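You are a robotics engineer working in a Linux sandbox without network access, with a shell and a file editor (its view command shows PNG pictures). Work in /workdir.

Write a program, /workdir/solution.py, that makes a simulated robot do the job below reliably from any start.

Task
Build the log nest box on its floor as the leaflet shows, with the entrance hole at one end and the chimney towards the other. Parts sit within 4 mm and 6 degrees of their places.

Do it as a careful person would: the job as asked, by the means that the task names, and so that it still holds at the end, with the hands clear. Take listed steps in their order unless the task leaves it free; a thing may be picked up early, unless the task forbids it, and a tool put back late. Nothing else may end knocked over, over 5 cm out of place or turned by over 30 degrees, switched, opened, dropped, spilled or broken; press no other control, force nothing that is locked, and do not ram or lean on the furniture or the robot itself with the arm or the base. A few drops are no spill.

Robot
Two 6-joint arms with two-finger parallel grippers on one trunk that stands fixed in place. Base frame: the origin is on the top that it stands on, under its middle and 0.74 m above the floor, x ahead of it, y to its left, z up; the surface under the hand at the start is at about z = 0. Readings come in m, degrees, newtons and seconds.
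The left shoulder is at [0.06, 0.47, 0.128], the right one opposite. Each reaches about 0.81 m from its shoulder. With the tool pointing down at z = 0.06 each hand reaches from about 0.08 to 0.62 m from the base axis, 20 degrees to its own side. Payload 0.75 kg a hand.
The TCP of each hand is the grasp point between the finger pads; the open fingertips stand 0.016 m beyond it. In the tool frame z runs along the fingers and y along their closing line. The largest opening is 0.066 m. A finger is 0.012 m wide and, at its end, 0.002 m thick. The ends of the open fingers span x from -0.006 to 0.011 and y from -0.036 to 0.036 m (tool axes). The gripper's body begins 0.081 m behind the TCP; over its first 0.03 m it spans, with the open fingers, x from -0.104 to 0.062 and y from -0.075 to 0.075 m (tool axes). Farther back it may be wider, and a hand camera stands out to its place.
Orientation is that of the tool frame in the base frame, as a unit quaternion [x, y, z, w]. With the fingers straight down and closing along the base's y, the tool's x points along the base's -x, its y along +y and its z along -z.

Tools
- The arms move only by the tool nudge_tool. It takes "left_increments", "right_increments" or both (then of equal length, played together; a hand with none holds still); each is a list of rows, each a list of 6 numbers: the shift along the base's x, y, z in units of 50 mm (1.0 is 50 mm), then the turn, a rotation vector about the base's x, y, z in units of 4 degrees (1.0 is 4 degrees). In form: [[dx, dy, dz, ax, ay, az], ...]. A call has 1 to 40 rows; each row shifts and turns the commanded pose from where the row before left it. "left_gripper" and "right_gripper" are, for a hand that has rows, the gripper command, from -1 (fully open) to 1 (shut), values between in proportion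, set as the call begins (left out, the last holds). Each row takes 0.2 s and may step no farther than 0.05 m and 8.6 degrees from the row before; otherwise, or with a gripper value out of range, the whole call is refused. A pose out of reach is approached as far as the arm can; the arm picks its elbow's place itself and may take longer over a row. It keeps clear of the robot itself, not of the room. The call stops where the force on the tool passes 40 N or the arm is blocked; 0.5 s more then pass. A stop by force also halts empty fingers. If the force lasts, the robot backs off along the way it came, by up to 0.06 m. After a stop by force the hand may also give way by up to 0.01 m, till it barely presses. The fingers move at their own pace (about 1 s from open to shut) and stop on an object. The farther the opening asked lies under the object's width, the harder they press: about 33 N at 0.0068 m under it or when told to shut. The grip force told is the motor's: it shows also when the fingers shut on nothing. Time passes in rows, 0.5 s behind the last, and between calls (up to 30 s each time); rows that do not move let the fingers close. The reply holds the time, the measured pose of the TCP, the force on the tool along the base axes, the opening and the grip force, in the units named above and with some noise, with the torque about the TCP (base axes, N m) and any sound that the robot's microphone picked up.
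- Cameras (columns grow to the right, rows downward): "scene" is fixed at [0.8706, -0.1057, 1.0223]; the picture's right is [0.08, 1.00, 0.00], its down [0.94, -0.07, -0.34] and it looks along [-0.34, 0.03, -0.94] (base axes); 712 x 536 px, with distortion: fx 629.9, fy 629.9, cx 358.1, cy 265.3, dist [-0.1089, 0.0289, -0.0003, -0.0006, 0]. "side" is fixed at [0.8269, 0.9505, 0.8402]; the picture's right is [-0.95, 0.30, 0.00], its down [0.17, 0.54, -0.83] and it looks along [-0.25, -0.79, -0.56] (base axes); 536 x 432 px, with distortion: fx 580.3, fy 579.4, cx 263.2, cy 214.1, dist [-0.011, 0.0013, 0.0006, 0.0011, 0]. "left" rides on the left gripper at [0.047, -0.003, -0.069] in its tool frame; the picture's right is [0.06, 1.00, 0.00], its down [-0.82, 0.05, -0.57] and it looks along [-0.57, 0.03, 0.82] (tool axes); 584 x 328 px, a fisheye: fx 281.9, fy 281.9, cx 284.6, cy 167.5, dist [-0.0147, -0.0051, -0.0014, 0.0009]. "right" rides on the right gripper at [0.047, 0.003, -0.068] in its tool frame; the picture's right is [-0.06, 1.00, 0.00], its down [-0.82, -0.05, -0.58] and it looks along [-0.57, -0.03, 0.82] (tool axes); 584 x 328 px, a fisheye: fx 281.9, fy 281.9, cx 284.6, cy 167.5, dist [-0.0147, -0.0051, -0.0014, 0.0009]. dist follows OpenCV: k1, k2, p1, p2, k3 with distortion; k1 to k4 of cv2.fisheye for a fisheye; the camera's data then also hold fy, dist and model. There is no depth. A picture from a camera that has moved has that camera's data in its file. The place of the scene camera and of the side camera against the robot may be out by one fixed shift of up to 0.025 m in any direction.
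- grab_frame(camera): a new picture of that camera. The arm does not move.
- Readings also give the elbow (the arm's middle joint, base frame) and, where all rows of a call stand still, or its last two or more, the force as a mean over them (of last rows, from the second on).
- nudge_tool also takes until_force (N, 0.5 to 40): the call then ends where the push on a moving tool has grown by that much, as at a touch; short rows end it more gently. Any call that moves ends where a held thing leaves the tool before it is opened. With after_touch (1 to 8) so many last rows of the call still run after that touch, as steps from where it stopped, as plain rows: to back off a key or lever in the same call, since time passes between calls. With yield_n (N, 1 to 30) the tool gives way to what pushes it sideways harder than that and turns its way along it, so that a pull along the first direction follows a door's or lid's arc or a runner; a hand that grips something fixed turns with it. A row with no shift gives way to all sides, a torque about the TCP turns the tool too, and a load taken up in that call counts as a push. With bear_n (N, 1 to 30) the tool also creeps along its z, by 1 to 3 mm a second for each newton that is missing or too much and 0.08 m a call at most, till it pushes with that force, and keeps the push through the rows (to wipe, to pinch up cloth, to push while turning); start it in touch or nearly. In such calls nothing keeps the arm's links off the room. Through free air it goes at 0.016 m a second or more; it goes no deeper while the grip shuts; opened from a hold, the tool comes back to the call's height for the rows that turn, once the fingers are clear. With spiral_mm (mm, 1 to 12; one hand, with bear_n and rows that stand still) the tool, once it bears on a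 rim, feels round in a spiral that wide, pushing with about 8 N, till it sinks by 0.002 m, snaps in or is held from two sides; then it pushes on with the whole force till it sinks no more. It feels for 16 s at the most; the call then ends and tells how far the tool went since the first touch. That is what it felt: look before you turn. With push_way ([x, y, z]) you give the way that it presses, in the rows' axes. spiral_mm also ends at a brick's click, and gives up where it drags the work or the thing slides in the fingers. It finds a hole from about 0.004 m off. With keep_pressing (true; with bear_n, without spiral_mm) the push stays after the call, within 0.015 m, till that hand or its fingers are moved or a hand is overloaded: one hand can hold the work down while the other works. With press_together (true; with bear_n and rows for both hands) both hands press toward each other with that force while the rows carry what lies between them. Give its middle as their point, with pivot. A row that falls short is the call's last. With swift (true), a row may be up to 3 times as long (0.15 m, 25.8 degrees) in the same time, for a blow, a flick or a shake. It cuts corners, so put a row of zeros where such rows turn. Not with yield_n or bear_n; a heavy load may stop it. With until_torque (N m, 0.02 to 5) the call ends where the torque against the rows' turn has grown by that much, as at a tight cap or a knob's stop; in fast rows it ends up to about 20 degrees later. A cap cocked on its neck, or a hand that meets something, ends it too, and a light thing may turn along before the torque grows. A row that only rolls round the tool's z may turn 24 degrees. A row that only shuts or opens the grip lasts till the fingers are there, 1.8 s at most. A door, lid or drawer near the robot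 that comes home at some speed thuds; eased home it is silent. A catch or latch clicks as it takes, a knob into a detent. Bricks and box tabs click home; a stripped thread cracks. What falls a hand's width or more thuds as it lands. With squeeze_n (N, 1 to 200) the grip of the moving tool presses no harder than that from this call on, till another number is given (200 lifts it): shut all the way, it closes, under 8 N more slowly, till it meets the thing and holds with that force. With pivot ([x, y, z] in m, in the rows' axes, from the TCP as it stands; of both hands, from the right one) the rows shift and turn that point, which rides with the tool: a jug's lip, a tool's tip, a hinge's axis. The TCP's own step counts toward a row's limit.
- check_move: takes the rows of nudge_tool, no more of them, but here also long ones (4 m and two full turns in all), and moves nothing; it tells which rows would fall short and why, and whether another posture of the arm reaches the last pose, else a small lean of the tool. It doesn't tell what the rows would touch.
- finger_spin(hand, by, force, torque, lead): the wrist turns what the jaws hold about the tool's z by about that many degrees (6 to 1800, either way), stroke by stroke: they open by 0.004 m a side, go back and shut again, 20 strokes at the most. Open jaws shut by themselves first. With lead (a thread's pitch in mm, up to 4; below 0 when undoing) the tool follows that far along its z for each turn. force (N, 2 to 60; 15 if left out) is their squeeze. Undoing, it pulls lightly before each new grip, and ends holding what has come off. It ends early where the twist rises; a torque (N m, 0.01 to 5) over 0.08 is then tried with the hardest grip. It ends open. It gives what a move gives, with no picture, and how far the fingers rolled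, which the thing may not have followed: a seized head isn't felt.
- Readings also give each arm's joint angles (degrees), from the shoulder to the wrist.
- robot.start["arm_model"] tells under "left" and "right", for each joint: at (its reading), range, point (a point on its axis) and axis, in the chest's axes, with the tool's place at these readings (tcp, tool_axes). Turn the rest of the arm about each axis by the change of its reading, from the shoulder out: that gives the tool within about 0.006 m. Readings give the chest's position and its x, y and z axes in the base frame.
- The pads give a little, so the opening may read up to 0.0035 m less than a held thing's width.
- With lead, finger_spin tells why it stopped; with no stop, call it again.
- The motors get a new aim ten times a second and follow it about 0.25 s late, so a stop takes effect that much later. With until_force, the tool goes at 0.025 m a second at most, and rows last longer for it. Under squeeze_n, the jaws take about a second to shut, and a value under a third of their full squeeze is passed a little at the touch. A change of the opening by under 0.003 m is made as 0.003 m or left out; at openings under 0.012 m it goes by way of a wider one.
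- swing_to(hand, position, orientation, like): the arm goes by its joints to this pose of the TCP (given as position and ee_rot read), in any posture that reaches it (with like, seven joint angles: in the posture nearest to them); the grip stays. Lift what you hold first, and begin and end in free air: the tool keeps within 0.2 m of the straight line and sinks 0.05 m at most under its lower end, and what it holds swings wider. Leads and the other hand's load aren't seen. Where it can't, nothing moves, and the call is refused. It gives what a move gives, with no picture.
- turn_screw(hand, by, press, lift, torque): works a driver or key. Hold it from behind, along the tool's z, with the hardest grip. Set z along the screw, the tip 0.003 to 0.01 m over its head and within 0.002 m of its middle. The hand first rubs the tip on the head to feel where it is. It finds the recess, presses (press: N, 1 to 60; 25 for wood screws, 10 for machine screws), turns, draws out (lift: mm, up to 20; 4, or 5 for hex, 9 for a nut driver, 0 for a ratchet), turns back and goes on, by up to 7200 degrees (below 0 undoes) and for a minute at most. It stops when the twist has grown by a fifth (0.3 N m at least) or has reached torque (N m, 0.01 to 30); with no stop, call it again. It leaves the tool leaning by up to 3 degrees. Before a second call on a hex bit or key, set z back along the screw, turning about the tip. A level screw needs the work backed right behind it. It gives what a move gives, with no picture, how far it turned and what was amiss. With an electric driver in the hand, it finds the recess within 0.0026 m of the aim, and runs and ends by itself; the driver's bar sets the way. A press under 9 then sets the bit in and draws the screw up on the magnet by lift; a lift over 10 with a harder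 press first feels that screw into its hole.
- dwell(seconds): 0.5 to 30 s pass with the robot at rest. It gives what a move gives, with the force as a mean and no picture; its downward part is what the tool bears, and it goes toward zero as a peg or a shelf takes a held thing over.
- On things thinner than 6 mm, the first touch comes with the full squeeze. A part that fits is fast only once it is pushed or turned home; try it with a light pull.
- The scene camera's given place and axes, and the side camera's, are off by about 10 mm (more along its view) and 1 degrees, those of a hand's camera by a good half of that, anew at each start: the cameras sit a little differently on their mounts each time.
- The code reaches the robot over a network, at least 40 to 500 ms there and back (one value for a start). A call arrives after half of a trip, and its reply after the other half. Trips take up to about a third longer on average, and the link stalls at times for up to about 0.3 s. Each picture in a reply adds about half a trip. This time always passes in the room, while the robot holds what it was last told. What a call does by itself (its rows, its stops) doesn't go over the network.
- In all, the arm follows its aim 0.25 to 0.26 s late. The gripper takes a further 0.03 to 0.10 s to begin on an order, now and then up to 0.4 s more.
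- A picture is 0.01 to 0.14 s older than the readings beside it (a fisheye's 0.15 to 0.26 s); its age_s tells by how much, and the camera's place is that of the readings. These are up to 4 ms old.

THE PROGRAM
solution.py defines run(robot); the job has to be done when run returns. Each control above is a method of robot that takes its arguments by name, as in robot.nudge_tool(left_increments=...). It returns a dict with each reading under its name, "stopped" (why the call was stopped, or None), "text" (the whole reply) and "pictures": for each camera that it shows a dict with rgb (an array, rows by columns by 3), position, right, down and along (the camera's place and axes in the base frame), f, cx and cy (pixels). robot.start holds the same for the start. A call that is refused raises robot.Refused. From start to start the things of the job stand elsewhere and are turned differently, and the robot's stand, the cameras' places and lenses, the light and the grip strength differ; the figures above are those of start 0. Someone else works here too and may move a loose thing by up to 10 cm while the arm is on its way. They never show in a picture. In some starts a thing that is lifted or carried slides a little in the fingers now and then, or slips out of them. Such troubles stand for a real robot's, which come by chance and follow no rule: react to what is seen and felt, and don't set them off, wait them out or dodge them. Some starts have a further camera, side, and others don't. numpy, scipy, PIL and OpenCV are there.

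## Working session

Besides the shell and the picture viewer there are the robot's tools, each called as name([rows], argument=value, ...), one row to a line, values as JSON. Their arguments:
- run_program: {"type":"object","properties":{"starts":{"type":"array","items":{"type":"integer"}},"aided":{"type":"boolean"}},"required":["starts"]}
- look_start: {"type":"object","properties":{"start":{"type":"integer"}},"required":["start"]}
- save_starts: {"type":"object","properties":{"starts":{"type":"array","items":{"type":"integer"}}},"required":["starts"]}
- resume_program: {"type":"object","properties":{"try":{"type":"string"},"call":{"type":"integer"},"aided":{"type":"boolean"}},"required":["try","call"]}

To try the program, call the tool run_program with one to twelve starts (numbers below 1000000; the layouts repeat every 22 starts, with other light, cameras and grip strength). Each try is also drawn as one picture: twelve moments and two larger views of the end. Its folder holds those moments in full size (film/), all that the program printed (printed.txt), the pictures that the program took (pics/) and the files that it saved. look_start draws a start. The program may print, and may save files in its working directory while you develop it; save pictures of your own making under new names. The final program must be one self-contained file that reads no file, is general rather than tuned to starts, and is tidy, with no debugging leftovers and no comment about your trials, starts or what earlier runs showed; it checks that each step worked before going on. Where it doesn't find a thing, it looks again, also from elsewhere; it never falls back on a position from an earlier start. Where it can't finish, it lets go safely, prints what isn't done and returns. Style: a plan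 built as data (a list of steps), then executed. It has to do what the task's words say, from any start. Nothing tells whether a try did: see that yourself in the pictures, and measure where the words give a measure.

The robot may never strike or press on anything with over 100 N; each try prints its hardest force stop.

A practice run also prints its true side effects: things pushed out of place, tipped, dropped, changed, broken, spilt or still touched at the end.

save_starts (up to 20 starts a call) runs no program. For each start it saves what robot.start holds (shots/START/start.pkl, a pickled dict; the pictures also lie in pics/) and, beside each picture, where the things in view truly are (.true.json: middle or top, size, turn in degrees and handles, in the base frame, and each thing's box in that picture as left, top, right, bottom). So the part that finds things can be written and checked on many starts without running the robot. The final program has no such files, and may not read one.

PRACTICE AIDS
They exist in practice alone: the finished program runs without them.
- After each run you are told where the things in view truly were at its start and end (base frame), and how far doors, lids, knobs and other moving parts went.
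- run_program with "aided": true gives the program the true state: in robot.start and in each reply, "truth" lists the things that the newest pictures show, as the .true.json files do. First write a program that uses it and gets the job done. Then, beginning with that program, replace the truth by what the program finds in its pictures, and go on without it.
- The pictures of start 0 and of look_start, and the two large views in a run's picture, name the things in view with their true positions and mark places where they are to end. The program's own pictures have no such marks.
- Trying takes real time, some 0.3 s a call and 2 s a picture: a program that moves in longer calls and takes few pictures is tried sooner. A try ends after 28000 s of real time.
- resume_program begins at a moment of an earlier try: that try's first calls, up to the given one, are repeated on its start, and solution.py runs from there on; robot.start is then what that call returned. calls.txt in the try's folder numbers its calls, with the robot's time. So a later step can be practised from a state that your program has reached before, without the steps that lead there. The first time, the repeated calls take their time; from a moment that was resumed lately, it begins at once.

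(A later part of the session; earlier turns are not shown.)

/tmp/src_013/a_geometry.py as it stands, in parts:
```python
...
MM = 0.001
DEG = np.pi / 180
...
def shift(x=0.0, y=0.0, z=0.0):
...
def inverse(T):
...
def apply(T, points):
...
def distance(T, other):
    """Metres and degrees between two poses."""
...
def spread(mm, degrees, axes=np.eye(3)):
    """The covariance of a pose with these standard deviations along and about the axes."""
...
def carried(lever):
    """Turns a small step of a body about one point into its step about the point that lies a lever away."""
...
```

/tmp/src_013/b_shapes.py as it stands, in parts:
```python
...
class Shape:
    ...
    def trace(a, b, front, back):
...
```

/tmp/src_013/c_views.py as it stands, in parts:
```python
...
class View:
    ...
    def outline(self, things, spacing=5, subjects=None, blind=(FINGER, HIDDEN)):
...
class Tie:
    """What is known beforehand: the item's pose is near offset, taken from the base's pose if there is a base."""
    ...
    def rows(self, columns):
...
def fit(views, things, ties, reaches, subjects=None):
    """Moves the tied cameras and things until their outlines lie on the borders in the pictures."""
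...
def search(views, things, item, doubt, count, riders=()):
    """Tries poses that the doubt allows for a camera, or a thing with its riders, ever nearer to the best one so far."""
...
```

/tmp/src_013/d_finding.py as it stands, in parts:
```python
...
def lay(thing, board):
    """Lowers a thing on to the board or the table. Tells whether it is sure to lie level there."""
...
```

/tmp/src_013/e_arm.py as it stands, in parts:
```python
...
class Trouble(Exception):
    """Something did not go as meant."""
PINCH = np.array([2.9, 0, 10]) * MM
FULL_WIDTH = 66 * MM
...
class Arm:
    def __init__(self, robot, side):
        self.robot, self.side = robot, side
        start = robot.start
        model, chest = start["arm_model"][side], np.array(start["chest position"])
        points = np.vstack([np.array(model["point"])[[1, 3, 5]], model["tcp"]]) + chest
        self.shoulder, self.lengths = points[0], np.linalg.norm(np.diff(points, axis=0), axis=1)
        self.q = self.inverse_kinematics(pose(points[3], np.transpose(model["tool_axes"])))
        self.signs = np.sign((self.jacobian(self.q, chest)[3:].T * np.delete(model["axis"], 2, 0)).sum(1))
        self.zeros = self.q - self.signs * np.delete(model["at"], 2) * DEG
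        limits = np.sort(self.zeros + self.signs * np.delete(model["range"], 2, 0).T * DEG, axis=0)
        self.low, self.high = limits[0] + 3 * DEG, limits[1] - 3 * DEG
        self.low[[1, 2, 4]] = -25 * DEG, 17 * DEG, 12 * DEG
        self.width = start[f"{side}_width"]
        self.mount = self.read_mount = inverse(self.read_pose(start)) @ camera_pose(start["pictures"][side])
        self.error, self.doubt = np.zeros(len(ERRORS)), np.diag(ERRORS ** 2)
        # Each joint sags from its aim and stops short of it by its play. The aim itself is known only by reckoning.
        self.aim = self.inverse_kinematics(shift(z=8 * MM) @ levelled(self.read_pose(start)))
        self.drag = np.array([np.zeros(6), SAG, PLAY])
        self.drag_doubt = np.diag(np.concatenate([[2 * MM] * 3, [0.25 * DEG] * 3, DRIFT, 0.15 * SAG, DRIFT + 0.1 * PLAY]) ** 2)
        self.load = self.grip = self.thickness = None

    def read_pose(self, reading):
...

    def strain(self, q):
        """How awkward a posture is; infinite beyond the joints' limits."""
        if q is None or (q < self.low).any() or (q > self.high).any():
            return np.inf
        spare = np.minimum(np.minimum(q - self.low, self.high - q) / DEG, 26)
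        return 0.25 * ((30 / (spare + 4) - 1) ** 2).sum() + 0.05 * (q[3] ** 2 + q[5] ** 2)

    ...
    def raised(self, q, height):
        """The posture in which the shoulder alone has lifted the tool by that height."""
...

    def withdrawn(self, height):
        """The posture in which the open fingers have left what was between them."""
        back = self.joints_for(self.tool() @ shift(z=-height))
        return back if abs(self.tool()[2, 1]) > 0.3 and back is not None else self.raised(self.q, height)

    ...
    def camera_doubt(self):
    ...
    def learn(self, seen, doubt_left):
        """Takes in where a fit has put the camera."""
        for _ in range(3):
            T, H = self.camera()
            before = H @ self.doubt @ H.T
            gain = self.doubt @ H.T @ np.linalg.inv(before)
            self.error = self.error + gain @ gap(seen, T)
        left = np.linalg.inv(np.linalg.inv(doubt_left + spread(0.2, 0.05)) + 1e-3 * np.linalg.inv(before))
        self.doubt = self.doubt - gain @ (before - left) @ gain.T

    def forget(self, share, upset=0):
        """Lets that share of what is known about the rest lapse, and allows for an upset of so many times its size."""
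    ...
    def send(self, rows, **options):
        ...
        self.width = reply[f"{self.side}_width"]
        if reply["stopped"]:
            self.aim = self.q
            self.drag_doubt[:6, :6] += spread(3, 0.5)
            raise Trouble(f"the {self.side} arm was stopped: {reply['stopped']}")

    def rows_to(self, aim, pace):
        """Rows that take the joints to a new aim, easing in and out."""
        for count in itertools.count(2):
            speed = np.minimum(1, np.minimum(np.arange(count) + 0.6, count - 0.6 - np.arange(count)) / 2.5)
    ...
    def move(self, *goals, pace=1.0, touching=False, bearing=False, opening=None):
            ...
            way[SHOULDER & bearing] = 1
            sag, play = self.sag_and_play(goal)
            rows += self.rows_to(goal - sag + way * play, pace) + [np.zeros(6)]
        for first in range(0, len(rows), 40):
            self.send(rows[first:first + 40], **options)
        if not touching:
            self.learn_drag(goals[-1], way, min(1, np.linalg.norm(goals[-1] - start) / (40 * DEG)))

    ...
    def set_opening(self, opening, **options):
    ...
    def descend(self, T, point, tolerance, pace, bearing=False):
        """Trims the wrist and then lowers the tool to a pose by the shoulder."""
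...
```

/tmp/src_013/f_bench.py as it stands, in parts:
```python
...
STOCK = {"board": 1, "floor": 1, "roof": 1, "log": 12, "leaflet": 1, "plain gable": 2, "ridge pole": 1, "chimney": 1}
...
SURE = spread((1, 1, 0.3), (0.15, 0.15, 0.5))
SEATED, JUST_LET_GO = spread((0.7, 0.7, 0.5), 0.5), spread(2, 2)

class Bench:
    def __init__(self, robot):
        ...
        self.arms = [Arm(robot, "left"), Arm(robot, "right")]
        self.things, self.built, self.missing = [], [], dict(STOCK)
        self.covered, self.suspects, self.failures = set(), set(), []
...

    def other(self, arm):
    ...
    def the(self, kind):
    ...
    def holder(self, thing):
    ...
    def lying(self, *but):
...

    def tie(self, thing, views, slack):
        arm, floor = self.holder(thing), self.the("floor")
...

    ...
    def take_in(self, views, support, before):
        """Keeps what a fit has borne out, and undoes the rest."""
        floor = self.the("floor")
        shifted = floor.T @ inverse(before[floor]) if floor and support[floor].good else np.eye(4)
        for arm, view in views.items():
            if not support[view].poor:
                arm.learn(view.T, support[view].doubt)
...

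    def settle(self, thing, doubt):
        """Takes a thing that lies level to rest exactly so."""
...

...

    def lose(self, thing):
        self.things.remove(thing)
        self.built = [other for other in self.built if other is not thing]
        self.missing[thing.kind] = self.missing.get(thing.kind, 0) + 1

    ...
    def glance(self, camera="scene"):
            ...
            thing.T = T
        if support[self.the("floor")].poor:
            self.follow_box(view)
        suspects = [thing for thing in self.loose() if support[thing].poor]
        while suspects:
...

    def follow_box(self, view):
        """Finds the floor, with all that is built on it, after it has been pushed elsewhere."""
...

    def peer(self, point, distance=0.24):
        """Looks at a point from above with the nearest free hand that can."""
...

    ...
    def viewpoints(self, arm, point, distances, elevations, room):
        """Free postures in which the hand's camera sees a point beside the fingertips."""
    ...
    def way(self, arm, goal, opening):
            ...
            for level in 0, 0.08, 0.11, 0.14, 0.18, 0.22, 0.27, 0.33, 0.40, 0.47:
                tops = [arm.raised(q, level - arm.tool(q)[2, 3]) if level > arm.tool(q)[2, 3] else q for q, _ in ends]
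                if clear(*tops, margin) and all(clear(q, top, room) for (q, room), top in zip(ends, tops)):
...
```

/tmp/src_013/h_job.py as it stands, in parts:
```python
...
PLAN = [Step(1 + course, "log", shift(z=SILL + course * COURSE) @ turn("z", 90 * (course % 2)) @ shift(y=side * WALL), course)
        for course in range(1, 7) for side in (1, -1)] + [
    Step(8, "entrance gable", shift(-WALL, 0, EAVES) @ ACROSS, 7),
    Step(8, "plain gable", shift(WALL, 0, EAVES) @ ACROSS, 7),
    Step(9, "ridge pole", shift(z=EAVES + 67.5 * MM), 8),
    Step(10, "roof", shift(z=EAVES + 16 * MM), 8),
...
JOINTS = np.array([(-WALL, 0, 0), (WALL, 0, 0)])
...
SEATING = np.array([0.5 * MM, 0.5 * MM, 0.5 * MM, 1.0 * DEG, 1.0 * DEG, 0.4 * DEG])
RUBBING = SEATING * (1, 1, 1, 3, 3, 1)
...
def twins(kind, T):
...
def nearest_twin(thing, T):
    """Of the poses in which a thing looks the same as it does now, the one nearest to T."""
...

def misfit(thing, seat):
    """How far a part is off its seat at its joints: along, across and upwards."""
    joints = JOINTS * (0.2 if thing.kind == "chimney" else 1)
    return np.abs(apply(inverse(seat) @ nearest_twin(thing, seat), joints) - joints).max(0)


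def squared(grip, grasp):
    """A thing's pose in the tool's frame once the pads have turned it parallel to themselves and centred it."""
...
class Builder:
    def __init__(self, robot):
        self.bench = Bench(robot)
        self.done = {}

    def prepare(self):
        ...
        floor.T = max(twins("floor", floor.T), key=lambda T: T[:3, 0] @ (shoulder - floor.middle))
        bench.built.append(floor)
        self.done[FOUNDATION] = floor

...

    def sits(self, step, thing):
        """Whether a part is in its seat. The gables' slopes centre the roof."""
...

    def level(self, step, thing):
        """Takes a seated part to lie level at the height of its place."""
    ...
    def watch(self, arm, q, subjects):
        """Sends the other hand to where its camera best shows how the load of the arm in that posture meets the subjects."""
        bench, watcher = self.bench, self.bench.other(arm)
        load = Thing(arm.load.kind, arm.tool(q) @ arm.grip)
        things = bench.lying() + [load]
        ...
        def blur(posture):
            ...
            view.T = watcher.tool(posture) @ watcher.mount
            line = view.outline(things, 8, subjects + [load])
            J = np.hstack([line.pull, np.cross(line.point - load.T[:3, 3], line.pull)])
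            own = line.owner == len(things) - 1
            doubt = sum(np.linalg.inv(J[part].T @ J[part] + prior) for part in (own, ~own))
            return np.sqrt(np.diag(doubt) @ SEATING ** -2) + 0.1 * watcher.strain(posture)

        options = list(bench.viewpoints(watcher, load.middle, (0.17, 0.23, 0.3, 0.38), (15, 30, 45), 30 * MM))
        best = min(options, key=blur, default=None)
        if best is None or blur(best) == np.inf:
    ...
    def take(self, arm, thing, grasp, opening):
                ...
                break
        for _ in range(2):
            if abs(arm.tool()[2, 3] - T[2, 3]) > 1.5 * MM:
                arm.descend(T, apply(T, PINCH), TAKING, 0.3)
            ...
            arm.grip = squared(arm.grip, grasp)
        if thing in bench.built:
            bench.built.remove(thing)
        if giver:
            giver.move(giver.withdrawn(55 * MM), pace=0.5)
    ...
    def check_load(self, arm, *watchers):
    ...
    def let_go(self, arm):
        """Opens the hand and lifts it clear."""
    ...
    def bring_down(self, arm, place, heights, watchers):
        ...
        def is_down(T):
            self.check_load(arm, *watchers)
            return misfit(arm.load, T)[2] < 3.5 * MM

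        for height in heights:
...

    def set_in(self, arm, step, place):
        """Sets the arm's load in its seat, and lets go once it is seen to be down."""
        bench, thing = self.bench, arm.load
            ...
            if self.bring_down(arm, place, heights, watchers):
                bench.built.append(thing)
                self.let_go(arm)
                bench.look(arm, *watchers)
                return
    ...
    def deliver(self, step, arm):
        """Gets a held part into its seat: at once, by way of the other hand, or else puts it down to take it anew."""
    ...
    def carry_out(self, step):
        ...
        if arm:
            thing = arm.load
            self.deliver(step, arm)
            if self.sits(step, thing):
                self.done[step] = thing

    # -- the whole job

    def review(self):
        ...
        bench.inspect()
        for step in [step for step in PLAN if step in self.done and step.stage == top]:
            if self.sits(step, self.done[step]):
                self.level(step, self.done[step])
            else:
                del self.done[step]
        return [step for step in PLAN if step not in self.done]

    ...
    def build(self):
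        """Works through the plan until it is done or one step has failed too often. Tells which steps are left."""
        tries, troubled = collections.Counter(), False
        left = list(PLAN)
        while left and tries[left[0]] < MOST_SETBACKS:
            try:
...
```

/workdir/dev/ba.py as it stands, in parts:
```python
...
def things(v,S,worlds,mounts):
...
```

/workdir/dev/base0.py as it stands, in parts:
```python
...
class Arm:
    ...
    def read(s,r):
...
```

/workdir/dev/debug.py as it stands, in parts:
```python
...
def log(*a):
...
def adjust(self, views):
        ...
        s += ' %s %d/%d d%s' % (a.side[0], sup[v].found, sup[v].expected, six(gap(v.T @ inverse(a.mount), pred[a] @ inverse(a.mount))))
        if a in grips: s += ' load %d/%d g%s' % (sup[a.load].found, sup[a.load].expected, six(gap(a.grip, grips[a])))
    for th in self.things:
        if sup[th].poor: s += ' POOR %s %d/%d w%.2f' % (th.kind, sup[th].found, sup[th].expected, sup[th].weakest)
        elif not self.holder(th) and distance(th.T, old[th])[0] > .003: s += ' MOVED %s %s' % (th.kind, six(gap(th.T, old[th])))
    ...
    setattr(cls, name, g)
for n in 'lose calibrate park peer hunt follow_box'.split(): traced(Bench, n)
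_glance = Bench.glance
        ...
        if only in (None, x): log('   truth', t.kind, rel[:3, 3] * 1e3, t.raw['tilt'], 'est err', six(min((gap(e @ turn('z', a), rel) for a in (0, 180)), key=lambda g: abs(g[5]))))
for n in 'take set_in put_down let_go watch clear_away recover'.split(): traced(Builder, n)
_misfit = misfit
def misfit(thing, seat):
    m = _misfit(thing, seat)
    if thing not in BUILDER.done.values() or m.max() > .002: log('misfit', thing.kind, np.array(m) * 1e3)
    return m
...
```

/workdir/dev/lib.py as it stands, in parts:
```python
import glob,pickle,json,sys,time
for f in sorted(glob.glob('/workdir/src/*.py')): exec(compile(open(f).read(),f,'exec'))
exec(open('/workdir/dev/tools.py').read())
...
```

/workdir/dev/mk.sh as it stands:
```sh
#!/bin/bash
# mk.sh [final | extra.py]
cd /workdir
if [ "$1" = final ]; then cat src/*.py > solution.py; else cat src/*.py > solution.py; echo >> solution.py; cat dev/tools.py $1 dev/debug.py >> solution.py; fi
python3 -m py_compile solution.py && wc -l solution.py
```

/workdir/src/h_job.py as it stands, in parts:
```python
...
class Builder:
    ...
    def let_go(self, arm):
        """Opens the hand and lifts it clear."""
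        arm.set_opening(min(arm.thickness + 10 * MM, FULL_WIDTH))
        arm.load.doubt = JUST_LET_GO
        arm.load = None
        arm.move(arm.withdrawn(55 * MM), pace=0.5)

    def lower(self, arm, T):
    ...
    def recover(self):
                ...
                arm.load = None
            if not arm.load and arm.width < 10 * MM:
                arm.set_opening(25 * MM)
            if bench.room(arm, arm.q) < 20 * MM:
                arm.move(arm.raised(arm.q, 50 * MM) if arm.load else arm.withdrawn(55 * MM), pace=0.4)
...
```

```bash
cd /workdir && python3 - <<'EOF'
import re
def sub(path, old, new, count=1):
    s = open(path).read()
    assert s.count(old) >= 1, (path, old)
    assert count != 1 or s.count(old) == 1, (path, old, s.count(old))
    open(path, 'w').write(s.replace(old, new))
A = 'src/e_arm.py'
sub(A, '''        self.load = self.grip = self.thickness = None
''', '''        self.idle = np.zeros(6, bool)
        self.load = self.grip = self.thickness = None
''')
sub(A, '''    def strain(self, q):
        """How awkward a posture is; infinite beyond the joints' limits."""
        if q is None or (q < self.low).any() or (q > self.high).any():
''', '''    def overhang(self, q):
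        """How far the wrist stands out from the waist's axis."""
        return self.lengths[:2] @ np.sin([q[1], q[1] + q[2]])

    def strain(self, q):
        """How awkward a posture is; infinite beyond the joints' limits."""
        if q is None or (q < self.low).any() or (q > self.high).any() or self.overhang(q) < 0.1:
''')
sub(A, '''    def withdrawn(self, height):
''', '''    def lifted(self, q, level):
        """The posture in which the shoulder, and after it the elbow, have lifted the tool towards that level."""
        for joint, least in (1, -22 * DEG), (2, 30 * DEG):
            step = np.eye(6)[joint] * DEG
            while self.tool(q)[2, 3] < level and q[joint] > least and self.overhang(q - step) > 0.14:
                q = q - step
        return q

    def withdrawn(self, height):
''')
sub(A, '''        if reply["stopped"]:
            self.aim = self.q
            self.drag_doubt[:6, :6] += spread(3, 0.5)
            raise Trouble(f"the {self.side} arm was stopped: {reply['stopped']}")
''', '''        if reply["stopped"]:
            self.break_off(f"was stopped: {reply['stopped']}")

    def break_off(self, why):
        self.aim, self.idle = self.q, np.zeros(6, bool)
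        self.drag_doubt[:6, :6] += spread(3, 0.5)
        raise Trouble(f"the {self.side} arm {why}")
''')
sub(A, '''            rows += self.rows_to(goal - sag + way * play, pace) + [np.zeros(6)]
        for first in range(0, len(rows), 40):
            self.send(rows[first:first + 40], **options)
''', '''            rows += self.rows_to(np.where(self.idle & (way == 0), self.aim, goal - sag + way * play), pace) + [np.zeros(6)]
        self.idle = way == 0
        for first in range(0, len(rows), 40):
            self.send(rows[first:first + 40], **options)
        if np.abs(self.q - goals[-1]).max() > 8 * DEG:
            self.break_off("did not get where it was sent")
''')

B = 'src/f_bench.py'
s = open(B).read()
a, b = s.index('    def tie(self'), s.index('    def settle(self')
s = s[:a] + '''    def tie(self, thing, views=(), slack=0):
        """A held thing is tied to its hand's camera, a built one to the part below it, and any other to where it lay."""
        arm, base = self.holder(thing), self.built.get(thing)
        if arm in views:
            tool = arm.tool()
            A = carried(thing.T[:3, 3] - apply(tool, PINCH))
            doubt = A @ spread((2, 0.4, 2), (2, 3, 0.8), tool[:3, :3]) @ A.T
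            return Tie(thing, inverse(arm.mount) @ arm.grip, doubt * (1 + 8 * slack), views[arm])
        if base:
            return Tie(thing, inverse(base.T) @ thing.T, thing.doubt + slack * spread(4, 3), base)
        return Tie(thing, thing.T, (spread(3, 2) if arm else thing.doubt) + slack * spread((8, 8, 0), (0, 0, 5)))

    def adjust(self, views):
        pictures, before = list(views.values()), {thing: thing.T for thing in self.things}
        ties = {thing: self.tie(thing, views) for thing in self.things}
        for upset in False, True:
            for thing, T in before.items():
                thing.T = T
            for arm, view in views.items():
                view.T = arm.tool() @ arm.mount
                ties[view] = Tie(view, view.T, arm.camera_doubt())
                if upset or np.trace(ties[view].doubt[3:, 3:]) > (1.5 * DEG) ** 2:
                    search([view], self.lying(), view, ties[view].doubt, 20000)
                    if arm.load:
                        arm.load.T = view.T @ ties[arm.load].offset
            support = fit(pictures, self.things, list(ties.values()), (9, 5, 3, 2, 2))
            if all(support[view].expected < 60 or support[view].share > 0.4 for view in pictures) or upset:
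                break
            for arm in views:
                arm.forget(0, 4)
        for thing in self.things:
            if support[thing].poor and thing not in self.covered:
                support[thing] = self.recapture(pictures, self.tie(thing, views, 1), 4000) or support[thing]
        self.take_in(views, support, before)
        return support

    def recapture(self, pictures, tie, count):
        """Searches as far as its tie allows for a thing with all that is built on it. Gives its support if it is found."""
        group = [tie.item]
        for thing, base in self.built.items():
            group += [thing] * (base in group)
        before, ties = [thing.T for thing in group], [tie] + [self.tie(thing) for thing in group[1:]]
        search(pictures, self.things, tie.item, tie.doubt, count, group[1:])
        support = fit(pictures, self.things, ties, (6, 4, 2, 2), group)[tie.item]
        if support.good and support.share > 0.55 and support.found >= 20:
            return support
        for thing, T in zip(group, before):
            thing.T = T
        return None

    def take_in(self, views, support, before):
        """Keeps what a fit has borne out, and undoes the rest."""
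        for arm, view in views.items():
            if not support[view].poor:
                arm.learn(view.T, support[view].doubt)
            if arm.load and support[arm.load].good:
                arm.grip = arm.mount @ inverse(view.T) @ arm.load.T
        box_seen = any(support[thing].good for thing in self.built)
        for thing in self.things:
            arm, seated = self.holder(thing), self.built.get(thing)
            if arm:
                thing.T = arm.tool() @ arm.grip
            elif support[thing].good and seated:
                thing.doubt = SEATED
                self.suspects.discard(thing)
            elif support[thing].good:
                self.settle(thing, support[thing].doubt)
            elif not (box_seen and thing in self.built):
                thing.T = before[thing]
            if seated and support[thing].poor and support[thing].expected > 40:
                self.suspects.add(thing)
        self.album = self.album[-15:] + list(views.values())

''' + s[b:]
a, b = s.index('    def follow_box(self'), s.index('    def peer(self')
s = s[:a] + s[b:]
open(B, 'w').write(s)
sub(B, '''        if support[self.the("floor")].poor:
            self.follow_box(view)
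''', '''        floor = self.the("floor")
        if support[floor].poor and self.recapture([view], Tie(floor, floor.T, spread((45, 45, 0.01), (0.01, 0.01, 12))), 30000):
            floor.doubt = spread((10, 10, 0.3), (0.15, 0.15, 5))
''')
sub(B, 'SEATED, JUST_LET_GO = spread((0.7, 0.7, 0.5), 0.5), spread(2, 2)', 'SEATED, JUST_LET_GO = spread((0.45, 0.45, 0.2), (0.15, 0.15, 0.3)), spread(2, 2)')
sub(B, 'self.things, self.built, self.missing = [], [], dict(STOCK)', 'self.things, self.built, self.missing = [], {}, dict(STOCK)')
sub(B, '''        self.built = [other for other in self.built if other is not thing]
''', '''        self.unbuild(thing)
''')
sub(B, '''    def lose(self, thing):
''', '''    def unbuild(self, thing):
        below = self.built.pop(thing, None)
        self.built = {other: below if base is thing else base for other, base in self.built.items()}

    def lose(self, thing):
''')
sub(B, '''tops = [arm.raised(q, level - arm.tool(q)[2, 3]) if level > arm.tool(q)[2, 3] else q for q, _ in ends]''', '''tops = [arm.lifted(q, level) for q, _ in ends]''')

J = 'src/h_job.py'
s = open(J).read()
a, b = s.index('def misfit('), s.index('def squared(')
s = s[:a] + '''def misfit(thing, seat):
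    """How far a part is off its seat at each of its two joints: along, across and upwards."""
    joints = JOINTS * (0.2 if thing.kind == "chimney" else 1)
    return apply(inverse(seat) @ nearest_twin(thing, seat), joints) - joints


''' + s[b:]
a, b = s.index('    def sits('), s.index('    def level(')
s = s[:a] + '''    def sits(self, step, thing, tolerance):
        """Whether a part is down in its seat and that near to its place on the floor."""
        place = self.bench.the("floor").T @ step.place
        off = misfit(thing, place)
        return (thing in self.bench.built and np.linalg.norm(off[:, :2].mean(0)) < tolerance and np.abs(off[:, 2]).max() < 3.5 * MM
                and distance(nearest_twin(thing, place), place)[1] < 5)

''' + s[b:]
open(J, 'w').write(s)
sub(J, '''        bench.built.append(floor)
''', '''        bench.built[floor] = None
''')
sub(J, '''        self.done = {}
''', '''        self.done, self.tries = {}, collections.Counter()
''')
sub(J, '''        """Sends the other hand to where its camera best shows how the load of the arm in that posture meets the subjects."""
        bench, watcher = self.bench, self.bench.other(arm)
''', '''        """Sends the other hand to where its camera best shows the load in that posture, the subjects below it and the floor."""
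        bench, watcher, floor = self.bench, self.bench.other(arm), self.bench.the("floor")
''')
sub(J, '''            line = view.outline(things, 8, subjects + [load])
            J = np.hstack([line.pull, np.cross(line.point - load.T[:3, 3], line.pull)])
            own = line.owner == len(things) - 1
            doubt = sum(np.linalg.inv(J[part].T @ J[part] + prior) for part in (own, ~own))
            return np.sqrt(np.diag(doubt) @ SEATING ** -2) + 0.1 * watcher.strain(posture)

        options = list(bench.viewpoints(watcher, load.middle, (0.17, 0.23, 0.3, 0.38), (15, 30, 45), 30 * MM))
''', '''            line = view.outline(things, 8, list(dict.fromkeys([load, floor, *subjects])))
            J = np.hstack([line.pull, np.cross(line.point - load.T[:3, 3], line.pull)])
            parts = (J[np.isin(line.owner, [things.index(thing) for thing in group])] for group in ([load], subjects, [floor]))
            doubt = sum(share * np.linalg.inv(part.T @ part + prior) for share, part in zip((1, 1, 0.5), parts))
            return np.sqrt(np.diag(doubt) @ SEATING ** -2) + 0.1 * watcher.strain(posture)

        options = [posture for point in (load.middle, (load.middle + floor.middle) / 2)
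                   for posture in bench.viewpoints(watcher, point, (0.17, 0.23, 0.3, 0.38), (15, 30, 45), 30 * MM)]
''')
sub(J, '''        for _ in range(2):
            if abs(arm.tool()[2, 3] - T[2, 3]) > 1.5 * MM:''', '''        for _ in range(3):
            if abs(arm.tool()[2, 3] - T[2, 3]) > 1.5 * MM:''')
sub(J, '''        if thing in bench.built:
            bench.built.remove(thing)
''', '''        bench.unbuild(thing)
''')
sub(J, '''            return misfit(arm.load, T)[2] < 3.5 * MM
''', '''            return misfit(arm.load, T)[:, 2].max() < 3.5 * MM
''')
sub(J, '''    def set_in(self, arm, step, place):
''', '''    def centre(self, arm, step, watchers):
        """Pushes a seated load, within the play of the joints below it, towards its place on the floor."""
        for attempt in range(3):
            place = min(twins(step.kind, self.bench.the("floor").T @ step.place), key=lambda T: distance(T, arm.load.T)[1])
            off = misfit(arm.load, place)[:, :2].mean(0)
            if np.linalg.norm(off) < 1.2 * MM:
                break
            beyond = shift(*np.clip(-0.5 * attempt * off, -2 * MM, 2 * MM), -0.5 * MM)
            arm.descend(place @ beyond @ inverse(arm.grip), place[:3, 3], RUBBING, 0.15, True)
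            self.check_load(arm, *watchers)

    def set_in(self, arm, step, place):
''')
sub(J, '''                bench.built.append(thing)
                self.let_go(arm)
''', '''                self.centre(arm, step, watchers)
                bench.built[thing] = next(part for old, part in self.done.items() if old.stage == step.on)
                self.done[step] = thing
                self.let_go(arm)
''')
sub(J, '''        if arm:
            thing = arm.load
            self.deliver(step, arm)
            if self.sits(step, thing):
                self.done[step] = thing
''', '''        if arm:
            self.deliver(step, arm)
''')
sub(J, '''        for step in [step for step in PLAN if step in self.done and step.stage == top]:
            if self.sits(step, self.done[step]):
                self.level(step, self.done[step])
            else:
                del self.done[step]
''', '''        for step, thing in list(self.done.items())[1:]:
            if step.stage < top or self.sits(step, thing, (2.4 + 0.4 * self.tries[step]) * MM):
                self.level(step, thing)
            else:
                del self.done[step]
''')
sub(J, '''        tries, troubled = collections.Counter(), False
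        left = list(PLAN)
''', '''        tries, troubled = self.tries, False
        left = list(PLAN)
''')

D = 'dev/debug.py'
sub(D, "hunt follow_box'", "hunt'")
sub(D, '''    if thing not in BUILDER.done.values() or m.max() > .002: log('misfit', thing.kind, np.array(m) * 1e3)''',
 '''    if thing not in BUILDER.done.values() or np.abs(m).max() > .002: log('misfit', thing.kind, m.mean(0) * 1e3, 'dz %.1f' % ((m[0, 2] - m[1, 2]) * 1e3))''')
sub(D, "watch clear_away recover'", "watch clear_away recover centre'")
sub(D, "        if a in grips: s +=", "        if a in grips: s +=")
sub(D, "    for th in self.things:\n        if sup[th].poor", "    if self.the('floor'): s += ' floor %d/%d' % (sup[self.the('floor')].found, sup[self.the('floor')].expected)\n    for th in self.things:\n        if sup[th].poor")
EOF
cat > dev/ed.py <<'EOF'
def sub(path, old, new):
    path = path if '/' in path else [p for p in __import__('glob').glob('/workdir/src/*.py') if p.split('/')[-1][0] == path][0]
    s = open(path).read()
    assert s.count(old) == 1, (path, old, s.count(old))
    open(path, 'w').write(s.replace(old, new))
def between(path, a, b, new):
    path = path if '/' in path else [p for p in __import__('glob').glob('/workdir/src/*.py') if p.split('/')[-1][0] == path][0]
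    s = open(path).read()
    assert s.count(a) == 1, (path, a, s.count(a))
    i = s.index(a); j = s.index(b, i) if b else len(s)
    open(path, 'w').write(s[:i] + new + s[j:])
EOF
cat dev/fake.py dev/replay.py; export OMP_NUM_THREADS=1; (python3 dev/u8.py 42 20 2>&1 | tail -5) & (python3 dev/u8.py 3 11 2>&1 | tail -5); wait
```

```text
# kinematic stand-in for planner tests: no pictures
exec(open('/workdir/dev/lib.py').read())
class Fake:
    class Refused(Exception): pass
    def __init__(s,n):
        s.start=pickle.load(open(f'/workdir/shots/{n}/start.pkl','rb')); s.r=dict(s.start); s.n=0; s.t=0
        s.T={h:pose(s.r[h+'_position'],Rotation.from_quat(s.r[h+'_ee_rot']).as_matrix()) for h in('left','right')}
        s.arm={h:Arm(s,h) for h in s.T}
    def nudge_tool(s,**k):
        s.n+=1
        for h in s.T:
            for row in k.get(h+'_increments',[]):
                row=np.array(row); assert np.linalg.norm(row[:3])<=1 and np.linalg.norm(row[3:])*4<=8.6; s.T[h]=moved(s.T[h],row*np.repeat([.05,4*DEG],3)); s.t+=.2
            s.r[h+'_position']=s.T[h][:3,3]; s.r[h+'_ee_rot']=Rotation.from_matrix(s.T[h][:3,:3]).as_quat()
            a=s.arm[h]; s.r[h+'_joint angles']=np.insert((a.inverse_kinematics(s.T[h])-a.zeros)*a.signs/DEG,2,0)
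            if h+'_gripper' in k: s.r[h+'_width']=.033*(1-k[h+'_gripper'])
        s.t+=.5
        return s.r
    def grab_frame(s,camera): return s.start
exec(open('/workdir/dev/lib.py').read())
class End(BaseException): pass
class Replay:
    class Refused(Exception): pass
    def __init__(s,d,stop=1e9):
        s.d=d; s.start,s.tape=pickle.load(open(d+'/tape.pkl','rb')); s.n=0; s.stop=stop; s.files=sorted((f for f in glob.glob(d+'/pics/*.png') if '/000_' not in f),key=lambda f:int(f.split('/')[-1].split('_')[0])); s.k=0
    def __getattr__(s,name):
        def call(**k):
            if s.n>=min(len(s.tape),s.stop): raise End()
            n,k0,r=s.tape[s.n]; s.n+=1
            if n!=name or k.get('camera')!=k0.get('camera'): raise End(f'diverged at {s.n}: {n} {name}')
            r=dict(r)
            if r.get('pictures'): r['pictures']={c:{**p,'rgb':cv2.imread(s.files[s.k])[...,::-1]} for c,p in r['pictures'].items()}; s.k+=1
            return r
        return call
                             ~~~^^^^^^^^^^^^^^^^^^^^^^^^^
  File "/workdir/dev/u8.py", line 6, in dry
    r=Fake(n); B=Builder(r); b=B.bench
  File "<string>", line 6, in __init__
FileNotFoundError: [Errno 2] No such file or directory: '/workdir/shots/42/start.pkl'
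3 left 0 {'pick': 17, 'hand': 2} cpu 34 sim 464
11 left 0 {'pick': 18, 'hand': 1} cpu 39 sim 447
```

```bash
cd /workdir && export OMP_NUM_THREADS=1; grep -n "def centre\|def recapture\|def lifted\|def unbuild" src/*.py; ls dev/ed.py; (python3 dev/u8.py 20 16 2>&1 | tail -5) & (python3 dev/u8.py 2 12 2>&1 | tail -5); wait
```

```text
src/e_arm.py:131:    def lifted(self, q, level):
src/f_bench.py:108:    def recapture(self, pictures, tie, count):
src/f_bench.py:157:    def unbuild(self, thing):
src/h_job.py:229:    def centre(self, arm, step, watchers):
dev/ed.py
20 left 0 {'pick': 17, 'hand': 2} cpu 33 sim 450
16 left 0 {'pick': 18, 'hand': 1} cpu 37 sim 474
2 left 0 {'pick': 18, 'hand': 1} cpu 36 sim 426
12 left 0 {'pick': 18, 'hand': 2} cpu 37 sim 494
```

```bash
cd /workdir && python3 - <<'EOF'
exec(open('dev/ed.py').read())
sub('h', '''        arm.set_opening(min(arm.thickness + 10 * MM, FULL_WIDTH))
        arm.load.doubt = JUST_LET_GO
        arm.load = None
''', '''        arm.load.doubt = JUST_LET_GO
        arm.load = None
        arm.set_opening(min(arm.thickness + 10 * MM, FULL_WIDTH))
''')
sub('h', '''            if not arm.load and arm.width < 10 * MM:
                arm.set_opening(25 * MM)
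''', '''            if not arm.load and arm.width < 32 * MM:
                arm.set_opening(max(arm.width + 10 * MM, 25 * MM))
''')
EOF
dev/mk.sh && rm -rf /tmp/src_014 && cp -r src /tmp/src_014
```

```text
2072 solution.py
```

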